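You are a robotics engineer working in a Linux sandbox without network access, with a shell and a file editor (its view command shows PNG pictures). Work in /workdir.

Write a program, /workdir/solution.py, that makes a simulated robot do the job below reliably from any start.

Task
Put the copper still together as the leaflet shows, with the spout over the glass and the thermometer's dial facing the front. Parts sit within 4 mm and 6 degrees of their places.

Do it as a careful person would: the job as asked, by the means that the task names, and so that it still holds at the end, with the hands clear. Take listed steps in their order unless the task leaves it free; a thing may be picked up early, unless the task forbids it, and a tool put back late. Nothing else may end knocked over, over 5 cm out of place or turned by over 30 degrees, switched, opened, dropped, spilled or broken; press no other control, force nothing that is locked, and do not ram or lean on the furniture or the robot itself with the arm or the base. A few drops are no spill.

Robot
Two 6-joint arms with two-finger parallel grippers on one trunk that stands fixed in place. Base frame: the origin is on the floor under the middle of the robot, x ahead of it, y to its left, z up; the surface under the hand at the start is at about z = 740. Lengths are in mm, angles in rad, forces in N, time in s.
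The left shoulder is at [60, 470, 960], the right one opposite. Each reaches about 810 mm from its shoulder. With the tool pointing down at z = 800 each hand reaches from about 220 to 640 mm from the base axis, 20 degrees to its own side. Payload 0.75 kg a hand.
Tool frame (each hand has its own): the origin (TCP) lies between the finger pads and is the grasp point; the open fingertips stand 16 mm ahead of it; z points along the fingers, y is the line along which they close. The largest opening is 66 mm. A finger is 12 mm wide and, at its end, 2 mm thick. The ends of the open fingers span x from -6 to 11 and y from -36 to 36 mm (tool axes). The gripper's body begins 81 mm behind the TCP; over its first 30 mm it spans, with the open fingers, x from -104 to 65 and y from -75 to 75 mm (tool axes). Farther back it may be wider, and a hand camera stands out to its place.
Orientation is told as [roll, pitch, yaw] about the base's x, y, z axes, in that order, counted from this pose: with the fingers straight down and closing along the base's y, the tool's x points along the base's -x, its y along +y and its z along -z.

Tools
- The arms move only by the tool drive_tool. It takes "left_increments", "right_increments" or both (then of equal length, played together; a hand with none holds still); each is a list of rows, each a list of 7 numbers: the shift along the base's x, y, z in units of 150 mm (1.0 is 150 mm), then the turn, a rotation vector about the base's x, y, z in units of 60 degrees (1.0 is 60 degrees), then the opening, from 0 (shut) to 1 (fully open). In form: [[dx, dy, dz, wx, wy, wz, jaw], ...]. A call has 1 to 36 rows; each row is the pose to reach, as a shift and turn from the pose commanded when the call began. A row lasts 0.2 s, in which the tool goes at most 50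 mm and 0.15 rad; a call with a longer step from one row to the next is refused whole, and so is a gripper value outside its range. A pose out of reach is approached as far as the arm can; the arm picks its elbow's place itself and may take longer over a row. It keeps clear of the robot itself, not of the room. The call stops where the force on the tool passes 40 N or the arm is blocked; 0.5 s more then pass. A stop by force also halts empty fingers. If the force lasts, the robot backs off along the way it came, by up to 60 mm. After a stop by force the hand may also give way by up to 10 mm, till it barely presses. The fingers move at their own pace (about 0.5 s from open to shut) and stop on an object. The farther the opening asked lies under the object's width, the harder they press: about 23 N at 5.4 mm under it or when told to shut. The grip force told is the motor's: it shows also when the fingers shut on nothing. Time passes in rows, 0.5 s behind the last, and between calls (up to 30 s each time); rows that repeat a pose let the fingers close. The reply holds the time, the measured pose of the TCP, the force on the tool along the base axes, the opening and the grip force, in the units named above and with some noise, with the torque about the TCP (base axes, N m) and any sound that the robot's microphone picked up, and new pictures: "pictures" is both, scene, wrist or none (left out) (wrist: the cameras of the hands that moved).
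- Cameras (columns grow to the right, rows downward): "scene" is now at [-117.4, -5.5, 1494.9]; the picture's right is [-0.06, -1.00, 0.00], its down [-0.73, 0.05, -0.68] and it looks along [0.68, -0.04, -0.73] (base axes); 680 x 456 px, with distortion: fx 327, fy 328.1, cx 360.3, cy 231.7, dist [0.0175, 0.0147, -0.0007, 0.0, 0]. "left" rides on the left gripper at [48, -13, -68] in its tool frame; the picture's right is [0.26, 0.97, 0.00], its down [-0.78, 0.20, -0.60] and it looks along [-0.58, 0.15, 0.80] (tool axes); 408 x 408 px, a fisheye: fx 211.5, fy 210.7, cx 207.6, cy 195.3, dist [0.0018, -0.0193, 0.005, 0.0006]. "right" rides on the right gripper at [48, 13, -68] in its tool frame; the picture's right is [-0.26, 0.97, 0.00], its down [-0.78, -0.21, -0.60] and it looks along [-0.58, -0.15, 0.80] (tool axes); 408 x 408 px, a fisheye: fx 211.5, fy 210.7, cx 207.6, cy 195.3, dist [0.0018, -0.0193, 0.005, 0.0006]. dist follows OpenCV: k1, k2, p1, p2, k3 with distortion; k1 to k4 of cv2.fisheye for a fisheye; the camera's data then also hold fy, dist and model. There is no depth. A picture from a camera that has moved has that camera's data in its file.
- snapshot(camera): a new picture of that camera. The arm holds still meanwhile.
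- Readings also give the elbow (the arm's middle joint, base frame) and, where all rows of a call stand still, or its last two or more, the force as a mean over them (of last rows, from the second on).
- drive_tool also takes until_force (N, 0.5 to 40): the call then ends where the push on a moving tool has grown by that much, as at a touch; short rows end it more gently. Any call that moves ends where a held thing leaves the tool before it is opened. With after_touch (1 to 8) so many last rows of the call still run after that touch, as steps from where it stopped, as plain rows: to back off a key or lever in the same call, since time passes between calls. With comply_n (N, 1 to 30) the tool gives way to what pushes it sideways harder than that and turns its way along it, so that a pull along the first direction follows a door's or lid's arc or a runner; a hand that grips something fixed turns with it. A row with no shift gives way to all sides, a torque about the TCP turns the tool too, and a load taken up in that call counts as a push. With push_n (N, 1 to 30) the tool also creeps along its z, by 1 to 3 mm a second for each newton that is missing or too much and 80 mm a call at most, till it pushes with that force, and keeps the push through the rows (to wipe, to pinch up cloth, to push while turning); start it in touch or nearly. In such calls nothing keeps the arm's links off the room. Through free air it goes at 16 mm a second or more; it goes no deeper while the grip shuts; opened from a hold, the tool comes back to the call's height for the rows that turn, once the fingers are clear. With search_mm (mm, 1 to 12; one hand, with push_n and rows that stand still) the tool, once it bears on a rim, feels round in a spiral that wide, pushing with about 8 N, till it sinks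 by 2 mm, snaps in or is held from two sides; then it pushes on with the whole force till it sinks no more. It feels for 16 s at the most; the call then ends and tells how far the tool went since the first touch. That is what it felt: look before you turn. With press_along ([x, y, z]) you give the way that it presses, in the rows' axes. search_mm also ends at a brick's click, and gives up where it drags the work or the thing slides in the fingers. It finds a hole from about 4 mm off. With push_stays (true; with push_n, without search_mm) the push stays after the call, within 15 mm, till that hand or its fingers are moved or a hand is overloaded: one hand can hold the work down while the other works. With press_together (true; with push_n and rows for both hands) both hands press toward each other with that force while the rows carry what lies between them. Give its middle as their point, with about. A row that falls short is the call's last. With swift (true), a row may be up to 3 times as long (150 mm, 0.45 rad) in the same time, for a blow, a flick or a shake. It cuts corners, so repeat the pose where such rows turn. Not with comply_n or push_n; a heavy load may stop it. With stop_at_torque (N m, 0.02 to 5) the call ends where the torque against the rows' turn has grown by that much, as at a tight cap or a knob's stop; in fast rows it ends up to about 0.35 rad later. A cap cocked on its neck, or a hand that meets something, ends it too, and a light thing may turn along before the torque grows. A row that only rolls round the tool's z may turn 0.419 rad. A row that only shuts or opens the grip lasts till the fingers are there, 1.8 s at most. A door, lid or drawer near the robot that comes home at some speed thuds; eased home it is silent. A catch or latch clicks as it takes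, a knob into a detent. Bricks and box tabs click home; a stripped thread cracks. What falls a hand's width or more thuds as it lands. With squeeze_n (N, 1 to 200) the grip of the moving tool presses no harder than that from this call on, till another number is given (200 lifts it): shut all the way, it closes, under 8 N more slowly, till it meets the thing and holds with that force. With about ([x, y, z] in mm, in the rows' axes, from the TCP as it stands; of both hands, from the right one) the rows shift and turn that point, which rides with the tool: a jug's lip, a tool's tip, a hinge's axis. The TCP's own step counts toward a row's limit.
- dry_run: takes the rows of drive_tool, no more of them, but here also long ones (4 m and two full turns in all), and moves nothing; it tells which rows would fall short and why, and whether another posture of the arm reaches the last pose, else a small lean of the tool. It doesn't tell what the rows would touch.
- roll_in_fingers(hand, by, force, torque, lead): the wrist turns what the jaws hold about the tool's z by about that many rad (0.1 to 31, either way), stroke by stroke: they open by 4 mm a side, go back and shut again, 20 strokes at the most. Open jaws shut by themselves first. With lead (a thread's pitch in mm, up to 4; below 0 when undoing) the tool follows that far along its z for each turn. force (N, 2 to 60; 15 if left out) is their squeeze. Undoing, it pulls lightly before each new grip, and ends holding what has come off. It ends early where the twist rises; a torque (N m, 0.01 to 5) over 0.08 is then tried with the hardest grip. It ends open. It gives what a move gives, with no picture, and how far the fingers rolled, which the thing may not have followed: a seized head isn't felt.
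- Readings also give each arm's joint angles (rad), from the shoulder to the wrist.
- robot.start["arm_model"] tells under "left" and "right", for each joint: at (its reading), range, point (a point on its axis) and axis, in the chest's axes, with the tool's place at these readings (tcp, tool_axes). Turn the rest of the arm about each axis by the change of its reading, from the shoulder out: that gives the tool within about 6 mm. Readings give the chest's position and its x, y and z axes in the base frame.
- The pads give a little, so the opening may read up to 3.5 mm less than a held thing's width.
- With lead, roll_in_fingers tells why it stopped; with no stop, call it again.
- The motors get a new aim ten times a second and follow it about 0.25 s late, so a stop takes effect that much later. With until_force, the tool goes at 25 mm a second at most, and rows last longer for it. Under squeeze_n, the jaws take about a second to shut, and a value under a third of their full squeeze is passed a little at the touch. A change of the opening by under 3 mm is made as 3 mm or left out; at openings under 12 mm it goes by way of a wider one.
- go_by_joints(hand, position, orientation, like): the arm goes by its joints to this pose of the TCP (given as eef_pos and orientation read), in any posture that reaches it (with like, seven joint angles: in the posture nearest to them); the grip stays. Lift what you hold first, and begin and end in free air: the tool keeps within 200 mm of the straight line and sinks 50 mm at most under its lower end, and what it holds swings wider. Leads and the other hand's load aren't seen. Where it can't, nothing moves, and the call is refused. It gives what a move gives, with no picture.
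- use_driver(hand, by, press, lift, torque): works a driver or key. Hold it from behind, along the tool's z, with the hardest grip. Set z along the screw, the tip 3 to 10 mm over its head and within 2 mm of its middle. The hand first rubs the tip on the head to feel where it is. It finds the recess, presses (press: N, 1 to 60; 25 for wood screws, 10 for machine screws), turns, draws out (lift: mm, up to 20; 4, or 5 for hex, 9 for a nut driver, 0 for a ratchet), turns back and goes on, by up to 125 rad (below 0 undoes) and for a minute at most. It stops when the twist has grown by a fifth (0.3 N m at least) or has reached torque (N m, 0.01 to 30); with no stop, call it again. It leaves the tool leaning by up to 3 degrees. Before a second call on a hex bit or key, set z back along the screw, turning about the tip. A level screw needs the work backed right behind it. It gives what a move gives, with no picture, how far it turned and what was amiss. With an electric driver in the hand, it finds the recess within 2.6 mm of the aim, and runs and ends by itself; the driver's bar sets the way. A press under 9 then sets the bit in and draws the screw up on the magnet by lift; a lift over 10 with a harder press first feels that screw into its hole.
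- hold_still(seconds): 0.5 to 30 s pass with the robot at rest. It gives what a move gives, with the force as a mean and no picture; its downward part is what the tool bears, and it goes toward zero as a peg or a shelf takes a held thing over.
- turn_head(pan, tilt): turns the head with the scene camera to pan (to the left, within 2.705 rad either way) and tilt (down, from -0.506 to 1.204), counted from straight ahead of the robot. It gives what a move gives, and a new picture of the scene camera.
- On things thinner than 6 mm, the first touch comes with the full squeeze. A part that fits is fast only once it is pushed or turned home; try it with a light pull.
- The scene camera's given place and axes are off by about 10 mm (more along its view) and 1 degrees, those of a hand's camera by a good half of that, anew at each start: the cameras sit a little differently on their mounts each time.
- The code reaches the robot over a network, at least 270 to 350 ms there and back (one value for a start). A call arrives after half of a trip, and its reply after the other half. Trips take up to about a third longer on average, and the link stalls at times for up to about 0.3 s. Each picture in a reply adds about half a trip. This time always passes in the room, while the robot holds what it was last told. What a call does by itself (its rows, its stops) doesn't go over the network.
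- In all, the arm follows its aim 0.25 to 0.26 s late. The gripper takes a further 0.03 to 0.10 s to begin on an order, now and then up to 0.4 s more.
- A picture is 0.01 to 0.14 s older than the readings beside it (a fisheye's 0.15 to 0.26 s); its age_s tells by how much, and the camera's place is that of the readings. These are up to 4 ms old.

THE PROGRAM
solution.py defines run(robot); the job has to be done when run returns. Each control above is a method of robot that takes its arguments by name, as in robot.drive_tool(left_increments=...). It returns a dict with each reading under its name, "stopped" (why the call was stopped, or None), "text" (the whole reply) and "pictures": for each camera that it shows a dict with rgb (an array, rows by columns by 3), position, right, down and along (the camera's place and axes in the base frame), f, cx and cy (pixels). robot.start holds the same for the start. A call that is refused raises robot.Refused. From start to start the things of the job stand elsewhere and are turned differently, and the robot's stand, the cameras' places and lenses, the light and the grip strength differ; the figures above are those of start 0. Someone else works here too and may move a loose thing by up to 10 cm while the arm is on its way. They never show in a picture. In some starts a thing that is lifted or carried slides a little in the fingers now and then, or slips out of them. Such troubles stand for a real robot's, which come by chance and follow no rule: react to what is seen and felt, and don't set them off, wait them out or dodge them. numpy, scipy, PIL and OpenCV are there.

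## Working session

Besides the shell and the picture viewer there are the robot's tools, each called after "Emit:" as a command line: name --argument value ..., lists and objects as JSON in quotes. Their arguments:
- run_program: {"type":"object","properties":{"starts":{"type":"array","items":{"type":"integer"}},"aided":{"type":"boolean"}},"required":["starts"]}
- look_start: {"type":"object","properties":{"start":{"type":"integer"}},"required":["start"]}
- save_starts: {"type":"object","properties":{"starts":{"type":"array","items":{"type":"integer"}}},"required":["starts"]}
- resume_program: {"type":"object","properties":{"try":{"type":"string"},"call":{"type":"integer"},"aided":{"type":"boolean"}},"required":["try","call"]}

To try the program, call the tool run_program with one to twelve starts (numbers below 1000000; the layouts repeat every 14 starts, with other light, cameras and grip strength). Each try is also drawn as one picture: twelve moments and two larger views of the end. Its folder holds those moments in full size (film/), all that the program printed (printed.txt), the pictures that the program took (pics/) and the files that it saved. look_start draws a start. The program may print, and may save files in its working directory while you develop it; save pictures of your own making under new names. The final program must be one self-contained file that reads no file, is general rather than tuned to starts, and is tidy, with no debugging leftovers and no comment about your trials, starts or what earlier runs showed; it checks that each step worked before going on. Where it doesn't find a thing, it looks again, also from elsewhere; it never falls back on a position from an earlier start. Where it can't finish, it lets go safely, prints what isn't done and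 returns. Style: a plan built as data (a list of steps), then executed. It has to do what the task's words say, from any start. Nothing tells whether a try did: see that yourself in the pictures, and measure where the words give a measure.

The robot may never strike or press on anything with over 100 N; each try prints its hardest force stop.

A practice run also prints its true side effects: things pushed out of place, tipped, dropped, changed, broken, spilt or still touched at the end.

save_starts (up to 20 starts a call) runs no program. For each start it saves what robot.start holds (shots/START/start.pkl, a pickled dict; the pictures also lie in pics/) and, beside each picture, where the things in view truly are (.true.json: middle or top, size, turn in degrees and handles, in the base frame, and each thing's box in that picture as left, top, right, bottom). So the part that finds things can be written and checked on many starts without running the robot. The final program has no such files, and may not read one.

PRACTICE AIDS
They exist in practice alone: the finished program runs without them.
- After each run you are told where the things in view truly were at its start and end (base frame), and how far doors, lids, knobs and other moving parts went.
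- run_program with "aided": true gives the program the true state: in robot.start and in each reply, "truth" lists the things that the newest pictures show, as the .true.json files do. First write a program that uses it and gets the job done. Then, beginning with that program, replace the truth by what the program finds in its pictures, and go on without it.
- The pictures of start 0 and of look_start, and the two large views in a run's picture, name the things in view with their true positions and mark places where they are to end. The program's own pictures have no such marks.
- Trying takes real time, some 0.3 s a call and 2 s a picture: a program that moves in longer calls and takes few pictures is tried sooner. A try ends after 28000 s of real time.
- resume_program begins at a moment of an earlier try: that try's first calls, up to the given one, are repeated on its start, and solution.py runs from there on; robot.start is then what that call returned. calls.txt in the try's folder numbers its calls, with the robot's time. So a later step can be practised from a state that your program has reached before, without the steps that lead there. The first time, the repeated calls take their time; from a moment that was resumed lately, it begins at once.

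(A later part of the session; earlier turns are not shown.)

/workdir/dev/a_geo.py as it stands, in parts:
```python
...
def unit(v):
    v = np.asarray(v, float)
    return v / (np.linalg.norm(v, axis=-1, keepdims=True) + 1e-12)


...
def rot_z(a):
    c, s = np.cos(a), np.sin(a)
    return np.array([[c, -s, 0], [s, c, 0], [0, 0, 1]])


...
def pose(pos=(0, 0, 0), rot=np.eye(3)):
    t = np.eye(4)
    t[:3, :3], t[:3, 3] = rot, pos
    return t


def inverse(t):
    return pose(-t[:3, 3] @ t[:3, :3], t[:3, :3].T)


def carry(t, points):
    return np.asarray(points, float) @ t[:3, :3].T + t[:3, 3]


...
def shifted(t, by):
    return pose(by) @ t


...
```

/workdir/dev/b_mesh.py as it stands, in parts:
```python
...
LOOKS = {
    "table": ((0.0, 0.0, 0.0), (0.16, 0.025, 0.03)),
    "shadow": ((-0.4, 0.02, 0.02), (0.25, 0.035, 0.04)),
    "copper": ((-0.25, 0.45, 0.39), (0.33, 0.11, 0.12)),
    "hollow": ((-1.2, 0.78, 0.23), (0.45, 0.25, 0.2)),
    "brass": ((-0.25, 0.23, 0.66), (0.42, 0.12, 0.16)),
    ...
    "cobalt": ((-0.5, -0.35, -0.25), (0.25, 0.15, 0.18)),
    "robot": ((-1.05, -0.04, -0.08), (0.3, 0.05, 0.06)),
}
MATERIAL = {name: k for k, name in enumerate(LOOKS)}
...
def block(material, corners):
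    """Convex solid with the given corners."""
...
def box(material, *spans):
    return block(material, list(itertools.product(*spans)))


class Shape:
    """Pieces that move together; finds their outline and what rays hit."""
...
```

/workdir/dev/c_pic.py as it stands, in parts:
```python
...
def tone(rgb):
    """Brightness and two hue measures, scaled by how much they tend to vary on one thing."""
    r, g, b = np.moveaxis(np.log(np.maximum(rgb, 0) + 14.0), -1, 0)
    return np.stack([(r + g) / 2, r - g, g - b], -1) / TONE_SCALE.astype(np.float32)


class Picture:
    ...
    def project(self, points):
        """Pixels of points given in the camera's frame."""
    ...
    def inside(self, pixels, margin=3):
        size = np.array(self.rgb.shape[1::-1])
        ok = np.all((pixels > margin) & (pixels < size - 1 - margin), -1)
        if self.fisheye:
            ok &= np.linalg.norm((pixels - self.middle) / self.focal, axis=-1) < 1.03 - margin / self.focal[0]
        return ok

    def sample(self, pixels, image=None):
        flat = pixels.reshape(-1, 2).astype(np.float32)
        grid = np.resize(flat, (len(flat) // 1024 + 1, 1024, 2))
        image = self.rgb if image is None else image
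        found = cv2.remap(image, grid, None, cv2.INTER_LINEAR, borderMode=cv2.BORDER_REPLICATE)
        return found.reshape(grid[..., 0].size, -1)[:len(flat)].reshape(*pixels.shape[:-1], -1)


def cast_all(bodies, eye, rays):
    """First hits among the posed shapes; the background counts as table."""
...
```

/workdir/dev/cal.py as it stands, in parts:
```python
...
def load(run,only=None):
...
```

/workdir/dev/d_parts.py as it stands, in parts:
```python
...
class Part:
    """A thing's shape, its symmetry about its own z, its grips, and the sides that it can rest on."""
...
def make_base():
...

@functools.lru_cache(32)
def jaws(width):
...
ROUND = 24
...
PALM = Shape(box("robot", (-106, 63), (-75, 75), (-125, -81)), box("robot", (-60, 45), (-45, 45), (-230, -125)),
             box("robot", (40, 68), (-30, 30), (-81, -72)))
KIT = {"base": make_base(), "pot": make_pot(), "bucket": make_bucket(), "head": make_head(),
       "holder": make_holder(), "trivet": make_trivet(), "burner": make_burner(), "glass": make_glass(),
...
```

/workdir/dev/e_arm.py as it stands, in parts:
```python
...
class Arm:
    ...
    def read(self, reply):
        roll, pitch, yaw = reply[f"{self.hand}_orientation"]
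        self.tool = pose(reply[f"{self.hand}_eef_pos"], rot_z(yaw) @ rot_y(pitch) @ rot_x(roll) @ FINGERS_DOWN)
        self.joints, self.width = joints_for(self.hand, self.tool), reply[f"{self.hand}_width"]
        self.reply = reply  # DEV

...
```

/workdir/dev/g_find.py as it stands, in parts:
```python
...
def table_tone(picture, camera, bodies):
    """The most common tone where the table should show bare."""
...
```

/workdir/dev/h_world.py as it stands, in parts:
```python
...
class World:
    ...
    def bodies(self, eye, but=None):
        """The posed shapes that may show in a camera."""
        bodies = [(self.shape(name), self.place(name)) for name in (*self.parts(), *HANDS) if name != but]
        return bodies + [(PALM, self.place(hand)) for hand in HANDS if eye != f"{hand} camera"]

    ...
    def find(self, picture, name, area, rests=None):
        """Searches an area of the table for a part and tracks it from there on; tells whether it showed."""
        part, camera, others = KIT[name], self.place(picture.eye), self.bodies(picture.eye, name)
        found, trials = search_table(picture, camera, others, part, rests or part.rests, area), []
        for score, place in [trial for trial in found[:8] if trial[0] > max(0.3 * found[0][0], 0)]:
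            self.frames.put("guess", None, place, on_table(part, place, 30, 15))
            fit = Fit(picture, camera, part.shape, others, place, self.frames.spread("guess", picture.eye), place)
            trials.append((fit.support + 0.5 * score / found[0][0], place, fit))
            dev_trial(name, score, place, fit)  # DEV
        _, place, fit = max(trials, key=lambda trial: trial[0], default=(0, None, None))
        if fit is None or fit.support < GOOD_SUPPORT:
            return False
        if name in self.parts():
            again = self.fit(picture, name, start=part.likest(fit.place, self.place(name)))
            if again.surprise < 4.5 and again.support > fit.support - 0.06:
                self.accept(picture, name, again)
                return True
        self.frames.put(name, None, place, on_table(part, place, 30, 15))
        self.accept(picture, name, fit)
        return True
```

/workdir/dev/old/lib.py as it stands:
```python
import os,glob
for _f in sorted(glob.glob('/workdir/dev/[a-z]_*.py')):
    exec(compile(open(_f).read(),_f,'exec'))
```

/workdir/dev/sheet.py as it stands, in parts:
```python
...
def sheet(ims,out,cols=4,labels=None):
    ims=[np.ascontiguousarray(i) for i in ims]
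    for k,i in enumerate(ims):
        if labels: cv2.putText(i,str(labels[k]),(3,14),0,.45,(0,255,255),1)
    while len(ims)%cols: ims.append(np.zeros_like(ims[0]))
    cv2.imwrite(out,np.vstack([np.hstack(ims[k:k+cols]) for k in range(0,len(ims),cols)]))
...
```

```bash
cd /workdir/dev; cat lib.py t13.py sheet.py; cat ../solution.py
```

```text
import os,glob,pickle,time
os.environ.setdefault('OPENBLAS_NUM_THREADS','1')
DEVS=dict(out=None,shots=[],truth={},verbose=False,clock=0,save=False,n=0)
def note(*a): print(*a,file=DEVS['out'],flush=True)
for _f in sorted(glob.glob('/workdir/dev/[a-z]_*.py')):
    exec(compile(open(_f).read(),_f,'exec'))
cv2.setNumThreads(1)
np.set_printoptions(precision=1,suppress=True,linewidth=200)
NAMES={'still base':'base','spirit burner':'burner','iron trivet':'trivet','copper pot':'pot','onion head':'head','tasting glass':'glass','cooling bucket':'bucket','swan neck pipe':'pipe','pipe holder':'holder','dial thermometer':'thermometer'}
CEN=dict(base=(0,0,39.5),burner=(0,0,18),trivet=(0,3.5,29),pot=(0,0,44),head=(0,0,39),glass=(0,0,24),bucket=(20.5,0,52),pipe=(0,0,47.5),holder=(0,0,30),thermometer=(0,0,-8.5))
def true_pose(t):
    n=NAMES[t['name']]; R=rot_z(t['yaw']*DEG)
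    if n=='thermometer' and t['tilt']>80: R=R@rot_x(-90*DEG)
    elif n=='thermometer' and t['tilt']>40: R=R@rot_y(t['tilt']*DEG)
    return n,pose(np.array(t['centre'])-R@CEN[n],R)
def take_truth(reply):
    for t in reply.get('truth') or []:
        if t['name'] in NAMES: DEVS['truth'][NAMES[t['name']]]=t
def err(name,place):
    t=DEVS['truth'].get(name)
    if t is None: return '-'
    T=true_pose(t)[1]; place=KIT[name].likest(place,T)
    return f"{carry(place,CEN[name])-t['centre']} yaw {wrap(heading(place)-heading(T))/DEG:.1f} tilt {np.arccos(np.clip(place[2,2],-1,1))/DEG:.1f}/{t['tilt']}"
def dev_shot(w,picture,reply):
    take_truth(reply); DEVS['n']+=1; picture.n=DEVS['n']; picture.marks=[]
    DEVS['shots'].append(picture)
def dev_fit(w,picture,name,fit):
    e=fit.edges; cam=inverse(w.place(picture.eye)); picture.marks.append((name,e.pixels,e.support(np.zeros(len(e)),1.5)))
    if DEVS['verbose']: note(f'      {name} sup {fit.support:.2f} n {fit.count} surprise {fit.surprise:.1f}')
def dev_trial(name,score,place,fit):
    if DEVS['verbose']>1: note(f'        trial {name} {score:.0f} sup {fit.support:.2f} n {fit.count}',fit.place[:3,3],err(name,fit.place))
def drawn(picture,scale=2):
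    im=cv2.resize(picture.rgb[:,:,::-1].astype(np.uint8),None,fx=scale,fy=scale,interpolation=cv2.INTER_CUBIC)
    for name,px,s in picture.marks:
        for u,v in zip(px,s): cv2.circle(im,tuple((((u+.5)*scale-.5)*8).round().astype(int)),5,(0,255,0) if v>.3 else (255,0,255),-1,cv2.LINE_AA,3)
    return np.ascontiguousarray(im[::-1,::-1]) if picture.fisheye else im
from lib import *
import sys
class Fake:
    def __init__(s,d): s.start=d['start']; s.r=None
    def snapshot(s,camera): return dict(pictures={camera:s.r['pic']},truth=s.r['truth'])
def feed(w,r):
    w.robot.r=r
    for h in HANDS: w.arms[h].joints=r['joints'][h]; w.arms[h].width=r['width'][h]; w.sync(h)
    return w.snapshot(r['cam'])
if __name__=='__main__':
  DEVS['verbose']=int(sys.argv[1]); ims=[]
  for f in sorted(glob.glob('../runs/00[89]_*/log.pkl')):
    d=pickle.load(open(f,'rb')); DEVS['truth']={}
    for r in d['log']: take_truth(r)
    w=World(Fake(d)); pic=feed(w,d['log'][0]); print(f)
    for n in KIT:
        t=time.time(); rests=[shifted(KIT[n].rests[0],(0,0,12))] if n=='pipe' else None
        ok=w.find(pic,n,TABLE_AREA,rests); print(' ',n,ok,f'{time.time()-t:.1f}s',err(n,w.place(n)) if ok else '')
    ims.append(drawn(pic)[200:700,150:1210])
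  from sheet import sheet; sheet(ims[:4],'../pics/s.png',2)
import pickle,sys,cv2,numpy as np
def sheet(ims,out,cols=4,labels=None):
    ims=[np.ascontiguousarray(i) for i in ims]
    for k,i in enumerate(ims):
        if labels: cv2.putText(i,str(labels[k]),(3,14),0,.45,(0,255,255),1)
    while len(ims)%cols: ims.append(np.zeros_like(ims[0]))
    cv2.imwrite(out,np.vstack([np.hstack(ims[k:k+cols]) for k in range(0,len(ims),cols)]))
if __name__=='__main__':
    log=pickle.load(open(sys.argv[1]+'/log.pkl','rb')); ims=[];lb=[]
    for i,r in enumerate(log):
        if r['tag'] and r['tag'][0].startswith(sys.argv[2]):
            p=list(r['pictures'].values())[0]; im=p['rgb'][::-1,::-1,::-1]
            im=cv2.resize(im[94:334,80:320],None,fx=1.7,fy=1.7,interpolation=cv2.INTER_CUBIC)
            ims.append(im); lb.append((i,)+tuple(r['tag'][1:]))
    sheet(ims[:9],'/tmp/s.png',3,lb)
import sys; sys.path.insert(0,'/workdir/dev')
from lib import *
import pickle
def run(robot):
    global print
    f=open('out.txt','w'); import functools,builtins; print=functools.partial(builtins.print,file=f,flush=True)
    A={h:Arm(robot,h) for h in HANDS}; log=[]; fr=[]; rng=np.random.default_rng(1)
    def snap(c,tag):
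        r=robot.snapshot(camera=c); log.append(dict(tag=tag,cam=c,pic=r['pictures'][c],truth=r.get('truth'),joints={h:A[h].joints for h in A},width={h:A[h].width for h in A}))
    def go(h,p,R,**k):
        q=joints_for(h,pose(p,R)); assert np.isfinite(strain(q)),(h,p,q); A[h].follow([q],**k); return q
    for h,s in (('left',1),('right',-1)):
        A[h].follow([np.array([s*.6,0.,1.45,0,1.65,s*.6])],speed=45)
        print(h,A[h].tool[:3,3])
    snap('scene','first')
    robot.turn_head(pan=0.,tilt=0.9); snap('scene','head')
    for h,s in (('left',1),('right',-1)):
        for p,t,yaw in (((420,s*400,960),0,0),((600,s*400,960),-25,0),((600,s*220,960),-25,-s*25),((430,s*80,960),-15,-s*45)):
            go(h,p,rot_z(yaw*DEG)@rot_y(t*DEG)@FINGERS_DOWN,speed=45); snap(h,'view')
            if p[0]==420:
                A[h].set_jaws(15); snap(h,'jaw'); A[h].set_jaws(66)
        if h=='right':
            T=A[h].tool.copy(); a=A[h]; q0=joints_for(h,T); a.follow([q0]); aim0=a.aim.copy(); mode=int(os.getcwd().split('start')[-1])%4
            def raw(qs,tag):
                a.drive([tool_at(h,q) for q in qs]); fr.append((tag,np.array(qs),a.joints.copy(),np.array(a.reply[h+'_joint angles']),a.tool.copy()))
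            c0=joints_for(h,aim0); c=c0
            if mode==0:
                for n,hold in ((8,0),(2,0),(8,4)):
                    for k in range(6):
                        up=joints_for(h,shifted(aim0,(0,0,35))); raw(np.linspace(c0,up,3)[1:],'up'); raw([*np.linspace(up,c0,n+1)[1:],*[c0]*hold],('down',n,hold))
            elif mode==1:
                for k in range(40):
                    new=c0+rng.normal(0,1,6)*[.012,.035,.02,.012,.012,.012]; raw(np.linspace(c,new,7)[1:],'rand'); c=new
            elif mode==2:
                for k in range(42):
                    j=(k//7)%6; new=c.copy(); new[j]=c0[j]+[.012,.04,.02,.012,.012,.012][j]*[1,1.5,-1,-1.5,1,-1,0][k%7]; raw(np.linspace(c,new,5)[1:],('one',j)); c=new
            else:
                for k in range(20): raw([c0],'same')
        A[h].follow([np.array([s*.6,0.,1.45,0,1.65,s*.6])],speed=45)
    pickle.dump(dict(start=robot.start,log=log,fr=fr),open('log.pkl','wb'))
```

```bash
cd /workdir/dev; time python t13.py 2 2>&1 | head -70
```

```text
../runs/008_start14/log.pkl
        trial base 36497 sup 0.04 n 260 [  -2.2 -588.8  745.6] [-361.3 -506.5    6. ] yaw -1.7 tilt 0.4/0
        trial base 34511 sup 0.07 n 260 [ -35.1 -630.1  761.2] [-394.3 -547.1   21.7] yaw 37.7 tilt 1.5/0
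        trial base 25539 sup 0.00 n 260 [-90.8  64.7 740. ] [-449.8  146.7    0.5] yaw -134.2 tilt 0.0/0
        trial base 25431 sup 0.00 n 260 [   5.5 -176.1  740.1] [-353.5  -94.1    0.6] yaw 105.7 tilt 0.0/0
        trial base 25290 sup 0.00 n 260 [  75.2 -218.8  739.9] [-283.8 -136.8    0.4] yaw 176.3 tilt 0.0/0
        trial base 24693 sup 0.00 n 260 [-76.6  39.9 740. ] [-435.6  121.9    0.5] yaw 80.9 tilt 0.1/0
  base False 0.6s 
        trial pot 55057 sup 0.20 n 208 [ 417.7 -832.4  744.9] [  -36.6 -1010.3     4.9] yaw 52.7 tilt 0.4/0
        trial pot 54478 sup 0.19 n 204 [ 418.9 -833.3  743.3] [  -35.3 -1011.3     3.3] yaw 50.7 tilt 0.3/0
        trial pot 54404 sup 0.20 n 192 [ 421.7 -833.   744.5] [  -32.6 -1010.9     4.5] yaw 60.8 tilt 0.4/0
        trial pot 53138 sup 0.22 n 178 [ 420.8 -832.9  743.9] [  -33.4 -1010.9     3.9] yaw -64.0 tilt 0.3/0
        trial pot 27568 sup 0.16 n 251 [242.7 601.6 734.6] [-210.8  423.7   -5.4] yaw -4.2 tilt 0.6/0
        trial pot 24170 sup 0.12 n 240 [231.8 610.6 747. ] [-222.3  432.3    7. ] yaw 30.1 tilt 0.4/0
  pot False 0.4s 
        trial bucket 36521 sup 0.10 n 249 [ 399.8 -903.7  759.6] [ -33.1 -528.7   19.4] yaw 125.9 tilt 0.9/0
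        trial bucket 36484 sup 0.15 n 233 [ 419.5 -833.3  736.2] [ -42.6 -481.9   -3.9] yaw -104.9 tilt 0.3/0
        trial bucket 35873 sup 0.15 n 258 [ 269.8 -849.1  726. ] [-150.7 -493.6  -14.4] yaw 62.3 tilt 1.2/0
        trial bucket 35799 sup 0.16 n 242 [ 272.4 -855.9  718.1] [-154.8 -485.1  -22.1] yaw 111.1 tilt 1.4/0
        trial bucket 17973 sup 0.08 n 260 [284.9 603.  744.3] [-173.1  971.6    4.3] yaw -155.7 tilt 0.3/0
        trial bucket 17419 sup 0.08 n 260 [282.3 602.5 743.9] [-176.2  946.1    3.8] yaw -80.4 tilt 0.2/0
  bucket False 0.5s 
        trial head 21476 sup 0.27 n 111 [779.8 406.9 740.9] [162.9  53.8   0.9] yaw -0.0 tilt 0.1/0
        trial head 19785 sup 0.19 n 133 [252.9 590.8 739.9] [-364.   237.7   -0.1] yaw -0.0 tilt 0.2/0
        trial head 19587 sup 0.23 n 135 [217.  594.1 735.9] [-399.6  241.    -4.1] yaw 0.0 tilt 0.6/0
  head False 0.1s 
        trial holder 54857 sup 0.84 n 128 [ 619.1 -308.7  737.4] [-25.8  -3.7  -2.6] yaw 0.8 tilt 0.2/0
        trial holder 50432 sup 0.66 n 130 [ 620.6 -309.   735.9] [-24.3  -4.   -4.1] yaw -178.4 tilt 0.2/0
        trial holder 29799 sup 0.36 n 136 [ 623.6 -363.1  738.7] [-21.4 -58.1  -1.3] yaw 0.3 tilt 0.1/0
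        trial holder 26169 sup 0.63 n 131 [ 622.9 -310.6  733.7] [-22.   -5.8  -6.3] yaw -178.0 tilt 0.5/0
      holder sup 0.84 n 128 surprise 0.2
  holder True 0.2s [-24.1  -4.3  -0. ] yaw 0.8 tilt 0.0/0
        trial trivet 17074 sup 0.07 n 257 [ 128.  -415.6  738.7] [-582.5 -604.1   -1.3] yaw 41.2 tilt 0.2/0
        trial trivet 16625 sup 0.03 n 260 [  76.2 -450.6  742.6] [-634.3 -639.     2.6] yaw 45.1 tilt 0.3/0
        trial trivet 15676 sup 0.07 n 248 [ 127.3 -372.6  739.7] [-584.3 -561.    -0.3] yaw 58.9 tilt 0.2/0
        trial trivet 15327 sup 0.06 n 250 [ 128.2 -373.9  739.5] [-580.1 -563.8   -0.5] yaw -1.7 tilt 0.2/0
        trial trivet 14478 sup 0.00 n 260 [  88.5 -284.4  740. ] [-621.1 -473.2   -0. ] yaw 27.0 tilt 0.0/0
        trial trivet 14278 sup 0.00 n 259 [  84.2 -288.6  740. ] [-626.8 -477.1   -0. ] yaw 51.0 tilt 0.0/0
  trivet False 0.2s 
        trial burner 68 sup 0.18 n 67 [777.7 639.5 742. ] [451.7 344.4   2. ] yaw -0.0 tilt 0.2/0
  burner False 0.1s 
        trial glass 6481 sup 0.50 n 109 [ 363.1 -515.2  740.3] [-19.9 -11.1   0.3] yaw -0.0 tilt 0.1/0
      glass sup 0.50 n 109 surprise 0.1
  glass True 0.1s [-19.5 -10.7   0. ] yaw -0.0 tilt 0.0/0
        trial pipe 17104 sup 0.10 n 185 [ 299.  -857.1  749.8] [-343.9 -580.2   -1.7] yaw 152.8 tilt 0.2/0
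        trial pipe 16451 sup 0.21 n 165 [ 453.1 -847.8  748.4] [-190.  -571.    -3.1] yaw 154.3 tilt 0.3/0
        trial pipe 16390 sup 0.20 n 165 [ 449.1 -843.9  752.9] [-194.  -566.8    1.4] yaw 151.8 tilt 0.1/0
        trial pipe 16386 sup 0.10 n 166 [ 279.3 -792.2  751.1] [-363.7 -515.3   -0.4] yaw -94.7 tilt 0.1/0
        trial pipe 14133 sup 0.20 n 178 [253.9 586.3 756.7] [-389.1  863.1    5.2] yaw -110.5 tilt 0.2/0
        trial pipe 12452 sup 0.20 n 195 [240.4 586.3 757.9] [-402.7  863.     6.4] yaw 93.3 tilt 0.3/0
  pipe False 0.3s 
        trial thermometer 5988 sup 0.44 n 64 [700.8 632.5 766.8] [ -98.3 1026.4    5.3] yaw 149.3 tilt 0.5/62
        trial thermometer 5952 sup 0.17 n 51 [757.9 571.1 752.1] [-44.9 971.6  -4.9] yaw -40.2 tilt 62.5/62
        trial thermometer 5940 sup 0.23 n 50 [794.1 554.7 776.8] [ -4.9 948.7  15.3] yaw -28.4 tilt 0.2/62
        trial thermometer 5904 sup 0.35 n 64 [687.9 586.1 736.6] [-116.3  985.6  -20.3] yaw 150.4 tilt 62.6/62
        trial thermometer 5868 sup 0.20 n 62 [787.  567.1 761. ] [ -8.4 954.5   4.1] yaw 138.1 tilt 62.7/62
        trial thermometer 5856 sup 0.13 n 51 [757.5 584.9 755.7] [-37.7 972.4  -1.2] yaw -39.1 tilt 62.7/62
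        trial thermometer 5163 sup 0.07 n 61 [750.7  -7.3 773.6] [-48.3 386.7  12.1] yaw 115.0 tilt 0.0/62
        trial thermometer 5052 sup 0.15 n 46 [765.1 577.2 744.1] [-38.9 978.1  -8.9] yaw -124.2 tilt 90.0/62
      thermometer sup 0.44 n 64 surprise 2.3
  thermometer True 0.6s [ -81.5 1010.8   12.5] yaw 148.4 tilt 0.0/62
../runs/009_start15/log.pkl
        trial base 27496 sup 0.03 n 260 [-112.6  405.   738.6] [-570.5  366.1   -0.9] yaw 40.2 tilt 0.3/0
        trial base 27448 sup 0.01 n 260 [-66.2 464.3 741.3] [-524.2  425.2    1.8] yaw -143.6 tilt 0.1/0
        trial base 26531 sup 0.00 n 260 [ -89.3 -214.1  740. ] [-547.3 -253.1    0.5] yaw 63.1 tilt 0.0/0
        trial base 26004 sup 0.02 n 260 [-113.    89.   740.1] [-570.9   50.1    0.6] yaw 55.2 tilt 0.1/0
        trial base 25954 sup 0.00 n 260 [  35.6 -163.7  740. ] [-422.4 -202.7    0.5] yaw -117.1 tilt 0.0/0
        trial base 24975 sup 0.00 n 260 [-99.2 231.4 740. ] [-557.2  192.4    0.5] yaw 147.3 tilt 0.0/0
  base False 0.5s 
        trial pot 55589 sup 0.12 n 239 [ 438.9 -820.1  751.9] [  -23.4 -1143.7    11.9] yaw 24.5 tilt 0.6/0
real	0m4.675s
user	0m4.553s
sys	0m0.104s
```

```bash
cd /workdir/dev; cat > t14.py <<'E'
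from t13 import *
from sheet import sheet
ims=[]
for f in sorted(glob.glob('../runs/00[89]_*/log.pkl'))[:4]:
    d=pickle.load(open(f,'rb'))
    ims.append(np.ascontiguousarray(d['log'][0]['pic']['rgb'][:,:,::-1]))
sheet(ims,'../pics/s.png',2)
E
python t14.py
```

```text
(no output)
```

View /workdir/pics/s.png

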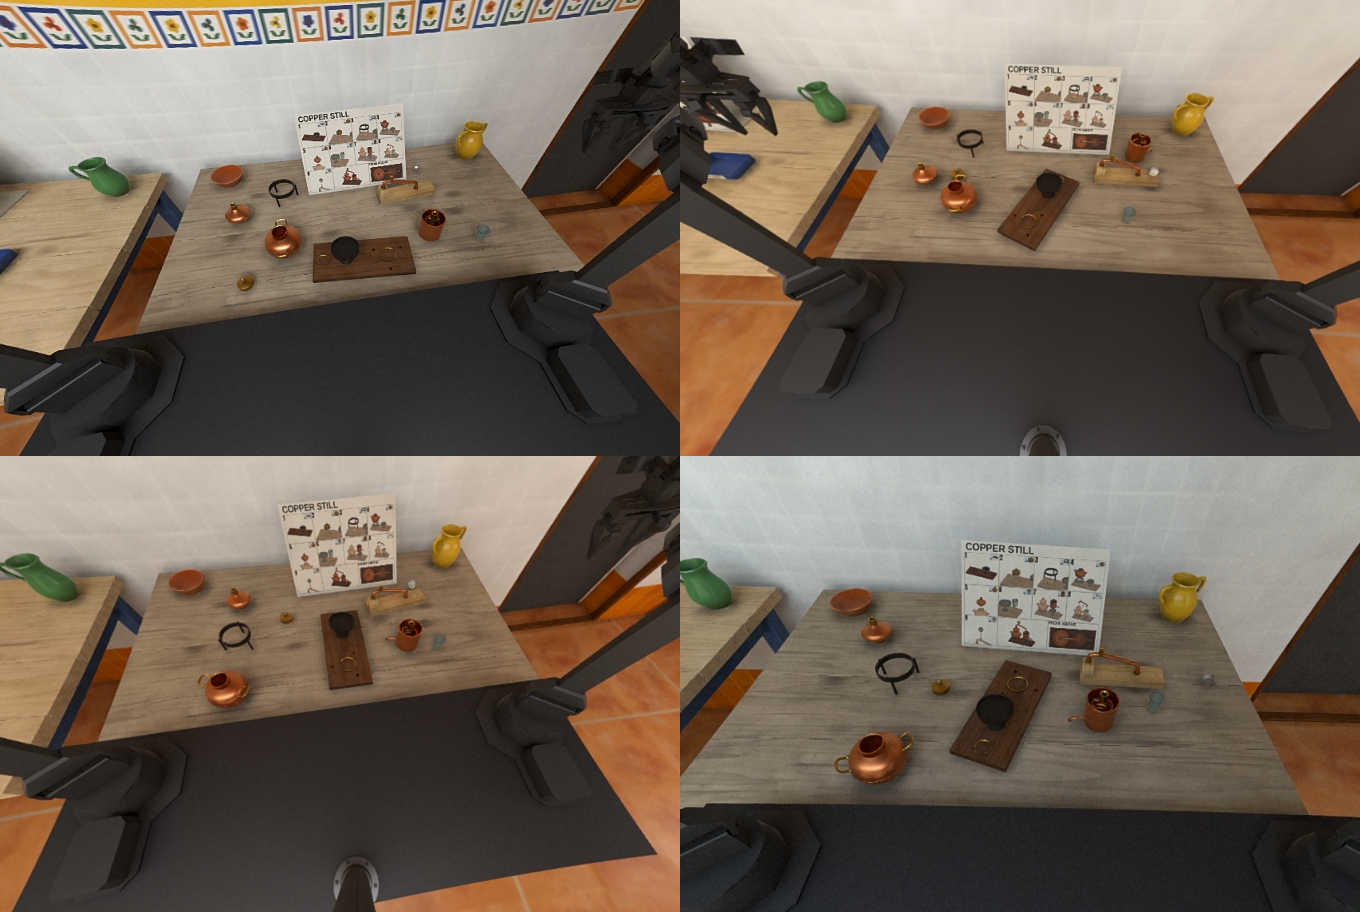

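```bash
cd /workdir; python - <<'E'
import json,glob
for s in range(14):
    f=glob.glob(f'shots/{s}/pics/*scene*.true.json')[0]
    d=json.load(open(f))
    things=d if isinstance(d,list) else d.get('things',d)
    if s==0:
        for t in things: print({k:v for k,v in t.items()})
    else:
        print(s,[(t['name'][:8],[round(x) for x in t.get('centre',t.get('top',[]))],t.get('yaw')) for t in things if t['name'] not in ('still base','spirit burner','iron trivet','copper pot','onion head','tasting glass','cooling bucket','swan neck pipe','pipe holder','dial thermometer')])
E
```

```text
{'name': 'still base', 'centre': [359.0, -82.0, 779.0], 'size': [330.0, 144.0, 79.0], 'yaw': 87.0, 'tilt': 0, 'foot_top_z': [740.0, 819.0], 'box': [311, 265, 446, 323]}
{'name': 'spirit burner', 'centre': [326.0, 295.0, 758.0], 'size': [48.0, 48.0, 36.0], 'yaw': 93.0, 'tilt': 0, 'foot_top_z': [740.0, 776.0], 'box': [216, 304, 238, 325]}
{'name': 'iron trivet', 'centre': [711.0, 192.0, 769.0], 'size': [101.0, 108.0, 58.0], 'yaw': -51.0, 'tilt': 0, 'foot_top_z': [740.0, 798.0], 'box': [271, 198, 303, 222]}
{'name': 'copper pot', 'centre': [454.0, 178.0, 784.0], 'size': [158.0, 118.0, 88.0], 'yaw': 4.0, 'tilt': 0, 'foot_top_z': [740.0, 828.0], 'box': [256, 237, 302, 288]}
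{'name': 'onion head', 'centre': [617.0, 353.0, 779.0], 'size': [82.0, 82.0, 78.0], 'yaw': -132.0, 'tilt': 0, 'foot_top_z': [740.0, 818.0], 'box': [211, 211, 242, 237]}
{'name': 'tasting glass', 'centre': [383.0, -504.0, 764.0], 'size': [39.0, 39.0, 48.0], 'yaw': 141.0, 'tilt': 0, 'foot_top_z': [740.0, 788.0], 'box': [524, 267, 546, 288]}
{'name': 'cooling bucket', 'centre': [442.0, -356.0, 792.0], 'size': [121.0, 80.0, 104.0], 'yaw': -63.0, 'tilt': 0, 'foot_top_z': [740.0, 844.0], 'box': [451, 241, 489, 283]}
{'name': 'swan neck pipe', 'centre': [643.0, -277.0, 799.0], 'size': [158.0, 18.0, 95.0], 'yaw': -85.0, 'tilt': 0, 'foot_top_z': [752.0, 847.0], 'box': [413, 194, 451, 213]}
{'name': 'dial thermometer', 'centre': [799.0, -394.0, 753.0], 'size': [34.0, 12.0, 51.0], 'yaw': 160.0, 'tilt': 62, 'foot_top_z': [726.0, 780.0]}
1 []
2 []
3 []
4 []
5 []
6 []
7 []
8 []
9 []
10 []
11 []
12 []
13 []
```

```bash
cd /workdir/dev; cat > t15.py <<'E'
from lib import *
from sheet import sheet
ims=[]
for s in range(14):
    d=pickle.load(open(f'../shots/{s}/start.pkl','rb')); p=Picture(d['pictures']['scene'])
    x,y=np.mgrid[1150:100:-5,950:-1000:-5]; P=np.stack([x,y,0*x+740.],-1)
    im=p.sample(p.project(carry(inverse(p.told),P)))[:,:,::-1].astype(np.uint8).copy()
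    for X in range(200,1101,200): cv2.line(im,(0,(1150-X)//5),(390,(1150-X)//5),(0,255,0) if X==800 else (90,140,90),1)
    for Y in range(-800,801,400): cv2.line(im,((950-Y)//5,0),((950-Y)//5,210),(90,140,90),1)
    ims.append(im)
sheet(ims,'../pics/s.png',4,list(range(14)))
E
python t15.py
```

```text
(no output)
```

View /workdir/pics/s.png

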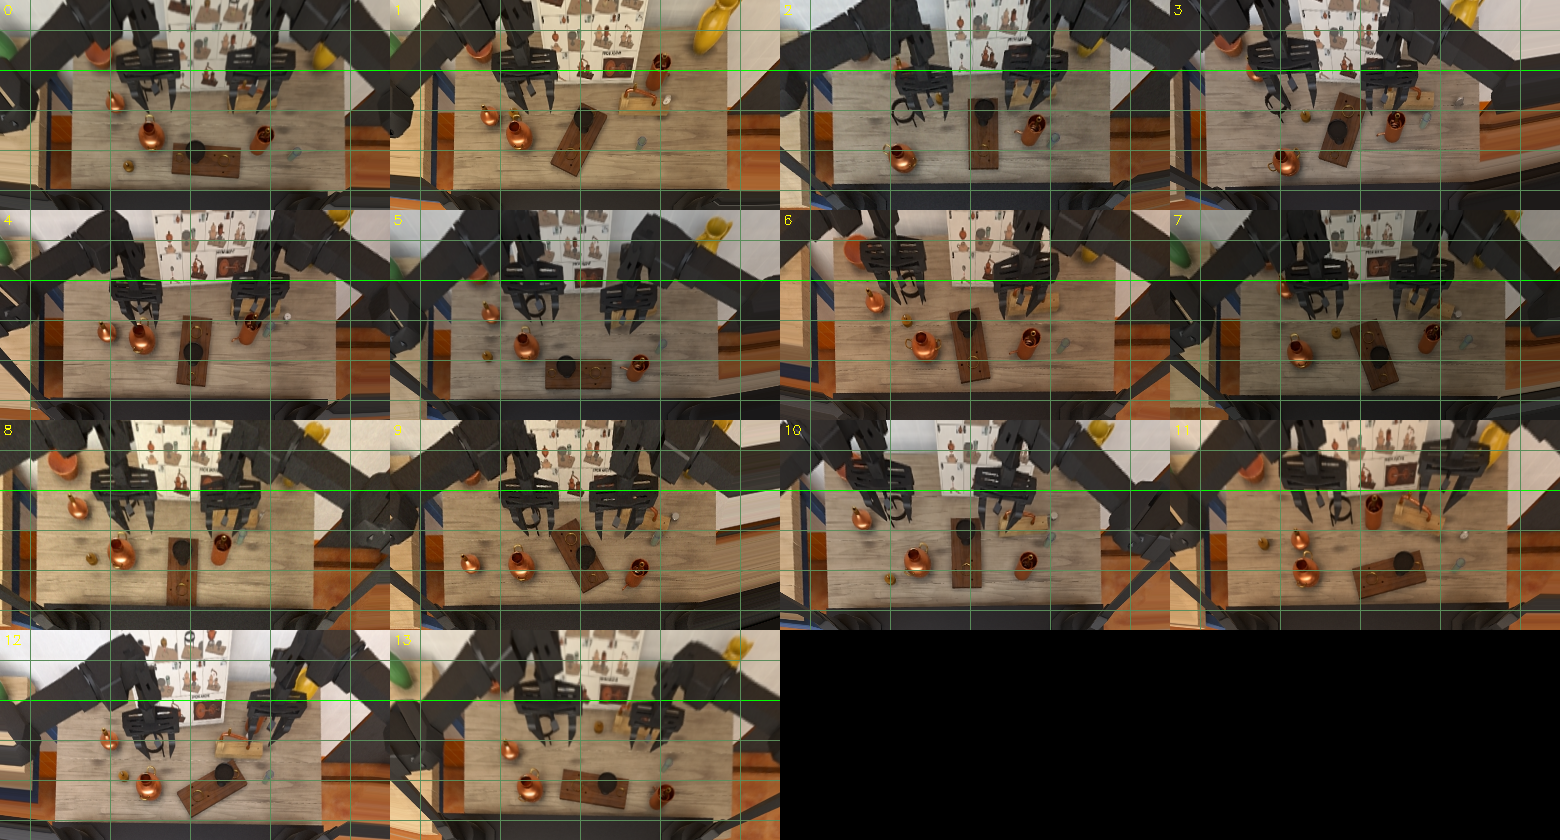

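```bash
cd /workdir/dev
python - <<'E'
from t13 import *
# platform edge + leaflet tone
R=[]
for f in sorted(glob.glob('../runs/00[89]_*/log.pkl')):
    d=pickle.load(open(f,'rb'))
    for r in d['log'][:2]:
        p=Picture(r['pic']); 
        for y in (-150,150):
            x=np.arange(100,400,1.); P=np.c_[x,0*x+y,0*x+740]; t=tone(p.sample(p.project(carry(inverse(p.told),P))))[:,0]
            k=np.argmax(t[3:]-t[:-3]); R.append((p.told[0,3],p.told[2,3],x[k]+1.5))
        print(p.told[:3,3],R[-2][2],R[-1][2],end=' ')
        x,y=np.mgrid[830:900:3,-60:60:3].reshape(2,-1); t=tone(p.sample(p.project(carry(inverse(p.told),np.c_[x,y,0*x+740]))))-table_tone(p,p.told,[])
        t=t[t[:,0]>np.median(t[:,0])]
        print((np.median(t,0)*TONE_SCALE).round(3).tolist(),(t.std(0)*TONE_SCALE).round(3).tolist())
for s in range(14):
    d=pickle.load(open(f'../shots/{s}/start.pkl','rb')); p=Picture(d['pictures']['scene'])
    for y in (-150,150):
        x=np.arange(100,400,1.); P=np.c_[x,0*x+y,0*x+740]; t=tone(p.sample(p.project(carry(inverse(p.told),P))))[:,0]
        k=np.argmax(t[3:]-t[:-3]); R.append((p.told[0,3],p.told[2,3],x[k]+1.5))
R=np.array(R); print(R[::2].T)
for z in range(740,960,20):
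    x=R[:,0]+(R[:,2]-R[:,0])*(R[:,1]-z)/(R[:,1]-740); print(z,np.median(x).round(),np.median(abs(x-np.median(x))).round(1))
E
```

```text
[-123.8  -12.3 1487.2] 193.5 190.5 [0.475, -0.091, -0.108] [0.094, 0.049, 0.035]
[-122.2   -0.1 1488.1] 195.5 192.5 [0.473, -0.091, -0.112] [0.071, 0.027, 0.015]
[-127.9    3.5 1480.1] 227.5 231.5 [0.421, -0.107, -0.129] [0.008, 0.007, 0.002]
[-121.6    0.1 1487.2] 229.5 232.5 [0.422, -0.106, -0.13] [0.005, 0.005, 0.002]
[-134.2  -10.7 1475.9] 218.5 216.5 [0.426, -0.107, -0.131] [0.005, 0.006, 0.005]
[-122.1    0.1 1488.3] 213.5 209.5 [0.43, -0.109, -0.129] [0.006, 0.005, 0.005]
[-116.7    2.5 1495.8] 241.5 239.5 [0.487, -0.102, -0.11] [0.016, 0.007, 0.005]
[-122.2   -0.  1488.1] 243.5 241.5 [0.491, -0.099, -0.109] [0.015, 0.007, 0.006]
[-115.    -9.2 1499.2] 217.5 215.5 [0.423, -0.112, -0.133] [0.007, 0.009, 0.004]
[-122.1    0.1 1488.3] 216.5 215.5 [0.422, -0.111, -0.133] [0.01, 0.008, 0.005]
[[-123.8 -122.2 -127.9 -121.6 -134.2 -122.1 -116.7 -122.2 -115.  -122.1 -117.4 -116.  -128.1 -121.  -116.9 -116.6 -127.6 -115.7 -134.4 -128.8 -112.3 -121.7 -129.4 -116.9]
 [1487.2 1488.1 1480.1 1487.2 1475.9 1488.3 1495.8 1488.1 1499.2 1488.3 1494.9 1497.  1482.1 1491.6 1495.4 1496.9 1482.8 1498.  1475.  1482.5 1503.  1488.8 1480.2 1496.5]
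 [ 193.5  195.5  227.5  229.5  218.5  213.5  241.5  243.5  217.5  216.5  201.5  205.5  238.5  234.5  209.5  210.5  243.5  223.5  235.5  236.5  223.5  231.5  182.5  222.5]]
740 222.0 11.5
760 213.0 10.9
780 204.0 10.4
800 194.0 9.8
820 186.0 9.3
840 177.0 8.3
860 168.0 8.5
880 159.0 8.5
900 150.0 8.5
920 141.0 8.3
940 132.0 7.8
```

```bash
cd /workdir/dev; python - <<'E'
import re
s=open('b_mesh.py').read()
s=s.replace('''    "robot": (''','''    "paper": ((0.42, -0.1, -0.12), (0.16, 0.04, 0.04)),
    "robot": (''')
open('b_mesh.py','w').write(s)
s=open('d_parts.py').read()
s=s.replace('''@functools.lru_cache(32)''','''def make_leaflet():
    return Part([block("paper", [(x + d, y, z) for x, z in ((0, 0), (120, 270)) for y in (-210, 210) for d in (0, 3)])])


@functools.lru_cache(32)''')
s=s.replace('''KIT = {"base": make_base(),''','''PLATFORM = Shape(box("robot", (-100, 170), (-560, 560), (TABLE_Z, 880)))
KIT = {"leaflet": make_leaflet(), "base": make_base(),''')
open('d_parts.py','w').write(s)
E
cat > g_find.py <<'E'


# ---------------------------------------------------------------- searching the table

TABLE_DEPTH, TABLE_WIDTH = (200.0, 900.0), 1330.0


def likelihood(tones, material):
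    distance = np.sum(((tones - TONES[material]) / TONE_SPREADS[material]) ** 2, -1)
    return (1 + distance / 8) ** -5.5 / np.prod(TONE_SPREADS[material])


def table_tone(picture, camera, bodies):
    """The most common tone where the table should show bare."""
    x, y = np.mgrid[250:760:17, -560:561:20].reshape(2, -1)
    points = np.c_[x, y, np.full(len(x), TABLE_Z)]
    pixels = picture.project(carry(inverse(camera), points))
    bare = picture.inside(pixels, 8) & np.isinf(cast_all(bodies, camera[:3, 3], unit(points - camera[:3, 3]))[0])
    tones = tone(picture.sample(pixels[bare]) if bare.sum() > 20 else picture.rgb[::12, ::12].reshape(-1, 3))
    tones = tones[tones[:, 0] > np.percentile(tones[:, 0], 90) - 1.5]
    return np.median(tones, 0)


def table_corners(picture, camera):
    """The low and the high corner of the table's top."""
    strip = np.array([[350.0, -1000.0], [700.0, 1000.0]])
    chart = Chart(picture, camera, [], strip, strip, TABLE_Z, 10)
    low = strip[0, 1] + 10 * np.argmax(np.convolve((chart.bare > 0.1).mean(0), np.hanning(int(TABLE_WIDTH / 10)) ** 0.1, "valid"))
    return np.c_[TABLE_DEPTH, (low, low + TABLE_WIDTH)]


class Chart:
    """A picture laid flat on a level plane, with the odds for each material against what is known to be there."""

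    def __init__(self, picture, camera, bodies, table, area, height, cell):
        self.eye, self.corner, self.height, self.cell = camera[:3, 3], area[0], height, cell
        x, y = np.meshgrid(*(np.arange(low, high, cell) for low, high in area.T), indexing="ij")
        pixels = picture.project(carry(inverse(camera), np.stack([x, y, np.full(x.shape, height)], -1)))
        self.tones = tone(picture.sample(pixels, cv2.GaussianBlur(picture.rgb, (0, 0), 0.6)))
        self.tones -= table_tone(picture, camera, bodies)
        self.bare = 0.85 * likelihood(self.tones, MATERIAL["table"]) + 0.15 * likelihood(self.tones, MATERIAL["shadow"])
        self.covered = np.zeros(x.shape, bool)
        for shape, place in bodies:
            mask = self.mask(carry(place, shape.faces))
            materials = range(len(LOOKS)) if MATERIAL["paper"] in shape.paint else np.unique(shape.paint)
            self.bare[mask] += sum(likelihood(self.tones[mask], material) for material in materials)
            self.covered |= mask
        (x0, y0), (x1, y1) = table
        top = np.array([[(x0, y0, TABLE_Z), (x1, y0, TABLE_Z), (x1, y1, TABLE_Z), (x0, y1, TABLE_Z)]])
        self.open = picture.inside(pixels) & self.mask(top)

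    def cells(self, points):
        scale = (self.eye[2] - self.height) / np.maximum(self.eye[2] - points[..., 2:], 5)
        flat = self.eye[:2] + (points[..., :2] - self.eye[:2]) * scale
        return np.round((flat - self.corner) / self.cell).astype(int)

    def mask(self, faces):
        image = np.zeros(self.bare.shape, np.uint8)
        for face in self.cells(faces[np.any(faces[..., 2] < self.eye[2] - 5, 1)]):
            cv2.fillConvexPoly(image, face[:, ::-1].astype(np.int32), 1)
        return cv2.dilate(image, np.ones((3, 3))) > 0

    def odds(self, material):
        odds = np.log((likelihood(self.tones, material) + 0.012) / (self.bare + 0.012))
        return np.clip(odds, np.where(self.covered, -0.3, -3), 3) * self.open

    def stamp(self, part, place):
        """The cells that a part covers and the material that shows in each."""
        points = carry(place, part.cloud)
        order = np.argsort(-points[:, 2])
        cells = self.cells(points[order])
        first = np.unique(cells @ [1 << 16, 1], return_index=True)[1]
        return cells[first], part.paint[order[first]]

    def spots(self, odds, radius, count):
        """Places where the odds gather in a patch of about that radius."""
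        near, far = (cv2.GaussianBlur(np.clip(odds, -0.1, 3), (0, 0), k * radius / self.cell) for k in (0.45, 1.2))
        heat, found = near - 0.8 * far, []
        while len(found) < count and heat.max() > 0:
            i, j = np.unravel_index(np.argmax(heat), heat.shape)
            found.append(self.corner + self.cell * np.array([i, j]))
            cv2.circle(heat, (int(j), int(i)), int(1.2 * radius / self.cell), 0, -1)
        return found


def search_table(picture, camera, bodies, table, part, rests, area, count=4):
    """Poses at which the part's colours fit the picture, the best first, each with its score."""
    radius = part.shape.radius
    chart = Chart(picture, camera, bodies, table, area + [[-radius], [radius]],
                  carry(rests[0], part.shape.centre)[2], np.clip(radius / 16, 2.0, 5.0))
    odds = np.zeros((len(LOOKS), *chart.open.shape), np.float32)
    for material in np.unique(part.paint):
        odds[material] = chart.odds(material)
    steps = np.stack(np.mgrid[-4:5, -4:5], -1).reshape(-1, 2)

    def slide(place, stride):
        cells, paint = chart.stamp(part, place)
        share = len(cells) // 350 + 1
        at = np.clip(cells[::share] + stride * steps[:, None], 0, np.array(chart.open.shape) - 1)
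        scores = odds[paint[::share], at[..., 0], at[..., 1]].mean(1) * len(cells) * chart.cell ** 2
        return scores.max(), shifted(place, (*steps[np.argmax(scores)] * stride * chart.cell, 0))

    found = []
    for spot in chart.spots(odds[np.unique(part.paint)].max(0), radius, count):
        for rest in rests:
            upright = rest[2, 2] > 0.99
            turns = 1 if upright and part.symmetry == ROUND else 30 // (part.symmetry if upright else 1)
            trials = []
            for turn in np.arange(turns) * 12 * DEG:
                place = pose(rot=rot_z(turn)) @ rest
                place = shifted(place, (*(spot - carry(place, part.shape.centre)[:2]), 0))
                trials.append(slide(slide(place, int(radius / chart.cell / 9) + 1)[1], 1))
            scores = np.array([score for score, _ in trials])
            peaks = np.flatnonzero((scores >= np.roll(scores, 1)) & (scores >= np.roll(scores, -1)))
            found += [trials[k] for k in peaks[np.argsort(-scores[peaks])[:2]]]
    return sorted(found, key=lambda trial: -trial[0])
E
python - <<'E'
s=open('h_world.py').read()
s=s.replace("return bodies + [(PALM,","return bodies + [(PLATFORM, np.eye(4))] + [(PALM,")
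s=s.replace("search_table(picture, camera, others, part,","search_table(picture, camera, others, self.table, part,")
open('h_world.py','w').write(s)
s=open('t13.py').read()
s=s.replace("print(f)","w.table=table_corners(pic,w.place(pic.eye)); print(f,w.table[:,1])").replace("TABLE_AREA","w.table")
open('t13.py','w').write(s)
E
python t13.py 0; python t13.py 2 | grep -A3 'trial leaflet' | head -20
```

```text
../runs/008_start14/log.pkl [-790.  540.]
  leaflet True 0.7s -
  base True 0.6s [-25.9  -0.    0.5] yaw -0.0 tilt 0.0/0
  pot True 0.2s [-25.6   4.4  -0. ] yaw -1.4 tilt 0.0/0
  bucket True 0.3s [-15.6   7.7  -0. ] yaw 27.0 tilt 0.0/0
  head True 0.1s [-27.1   4.7  -0. ] yaw -0.0 tilt 0.0/0
  holder True 0.4s [-24.8   4.1  -0. ] yaw 0.0 tilt 0.0/0
  trivet False 0.1s 
  burner True 0.1s [-23.4   7.1  -0. ] yaw 0.0 tilt 0.0/0
  glass True 0.2s [-23.   -0.2   0. ] yaw -0.0 tilt 0.0/0
  pipe False 0.3s 
  thermometer False 0.8s 
../runs/009_start15/log.pkl [-670.  660.]
  leaflet True 0.8s -
  base True 0.6s [17.5 -8.1  0.5] yaw -0.3 tilt 0.0/0
  pot True 0.3s [21.2 -5.6 -0. ] yaw 0.2 tilt 0.0/0
  bucket True 0.3s [23.4 -7.  -0. ] yaw 19.0 tilt 0.0/0
  head True 0.1s [25.9 -3.9 -0. ] yaw 0.0 tilt 0.0/0
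  holder True 0.4s [17.2 -8.  -0. ] yaw -0.5 tilt 0.0/0
  trivet False 0.1s 
  burner True 0.1s [24.2 -7.3 -0. ] yaw 0.0 tilt 0.0/0
  glass True 0.2s [13.5 -6.2  0. ] yaw -0.0 tilt 0.0/0
  pipe True 0.2s [15.3 -9.6  0.5] yaw -0.3 tilt 0.0/0
  thermometer True 0.8s [ 52.6 -21.8 -32.2] yaw -88.0 tilt 90.0/0
../runs/009_start16/log.pkl [-610.  720.]
  leaflet True 0.7s -
  base True 0.5s [4.4 3.1 0.5] yaw 1.4 tilt 0.0/0
  pot True 0.4s [-6.4  8.6 -0. ] yaw 0.5 tilt 0.0/0
  bucket True 0.3s [ 20.8 -32.1  -0. ] yaw -106.0 tilt 0.0/0
  head True 0.1s [ 2.9 15.  -0. ] yaw 0.0 tilt 0.0/0
  holder True 0.4s [15.2  3.9  0. ] yaw 1.6 tilt 0.0/0
  trivet False 0.1s 
  burner True 0.1s [ 5.7 12.4 -0. ] yaw 0.0 tilt 0.0/0
  glass True 0.1s [ 9.7 -1.1  0. ] yaw -0.0 tilt 0.0/0
  pipe True 0.3s [14.6  5.   0.5] yaw 0.8 tilt 0.0/0
  thermometer False 0.8s 
../runs/009_start17/log.pkl [-480.  850.]
  leaflet True 0.8s -
  base True 0.5s [12.2 21.   0.5] yaw 1.0 tilt 0.0/0
  pot True 0.3s [ 6.2 17.9 -0. ] yaw 1.4 tilt 0.0/0
  bucket True 0.3s [37.6 -5.1 -0. ] yaw -96.1 tilt 0.0/0
  head True 0.1s [ 9.8 30.3 -0. ] yaw 0.0 tilt 0.0/0
  holder True 0.5s [19.2 17.8 -0. ] yaw 0.9 tilt 0.0/0
  trivet False 0.1s 
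  burner True 0.1s [11.9 21.6 -0. ] yaw -0.0 tilt 0.0/0
  glass True 0.1s [17.1 15.6 -0. ] yaw -0.0 tilt 0.0/0
  pipe True 0.4s [18.7 18.2  0.5] yaw 1.0 tilt 0.0/0
  thermometer True 0.9s [ 229.7 1301.5   -7.2] yaw 150.0 tilt 90.0/62
../runs/009_start18/log.pkl [-720.  610.]
  leaflet True 0.7s -
  base True 0.5s [  5.7 -14.6   0.5] yaw 0.7 tilt 0.0/0
  pot True 0.4s [  2.8 -14.2  -0. ] yaw 1.2 tilt 0.0/0
  bucket True 0.2s [ 32.4 -48.2  -0. ] yaw -157.0 tilt 0.0/0
  head True 0.1s [  1.5 -14.3  -0. ] yaw 0.0 tilt 0.0/0
  holder True 0.3s [ 15.3 -13.3   0. ] yaw 1.2 tilt 0.0/0
  trivet False 0.2s 
  burner True 0.1s [  3.3 -11.9  -0. ] yaw -0.0 tilt 0.0/0
  glass True 0.2s [ 13.  -14.1   0. ] yaw -0.0 tilt 0.0/0
  pipe True 0.2s [ 12.1 -12.3   0.5] yaw 0.9 tilt 0.0/0
  thermometer True 0.8s [ 14.8 -14.7  -0.2] yaw -6.3 tilt 90.0/90
        trial leaflet 107473 sup 0.49 n 227 [ 686.1 -125.6  738.5] -
        trial leaflet 93865 sup 0.44 n 256 [ 733.9 -118.9  741.2] -
        trial leaflet 55696 sup 0.19 n 194 [ 760.2 -191.5  739. ] -
        trial leaflet 55563 sup 0.31 n 221 [ 702.9 -188.9  727.2] -
      leaflet sup 0.49 n 227 surprise 0.7
  leaflet True 0.8s -
        trial base 123296 sup 0.63 n 260 [330.3 -83.7 741.3] [-28.5  -1.6   1.8] yaw 0.0 tilt 0.3/0
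--
        trial leaflet 90213 sup 0.59 n 194 [761.4 -27.  724.2] -
        trial leaflet 86361 sup 0.43 n 260 [770.2 -31.5 737.7] -
        trial leaflet 49179 sup 0.35 n 227 [752.4 -93.6 730.5] -
        trial leaflet 44249 sup 0.17 n 260 [ 858.3 -152.6  757.4] -
      leaflet sup 0.59 n 194 surprise 1.5
  leaflet True 0.8s -
        trial base 116371 sup 0.68 n 260 [476.5  31.7 737.5] [18.5 -7.4 -2. ] yaw -0.3 tilt 0.1/0
--
        trial leaflet 73012 sup 0.49 n 236 [747.4 -86.3 749.6] -
        trial leaflet 70515 sup 0.53 n 260 [770.7 -85.  733. ] -
        trial leaflet 33729 sup 0.14 n 260 [ 837.6 -202.   750.8] -
      leaflet sup 0.53 n 260 surprise 1.9
```

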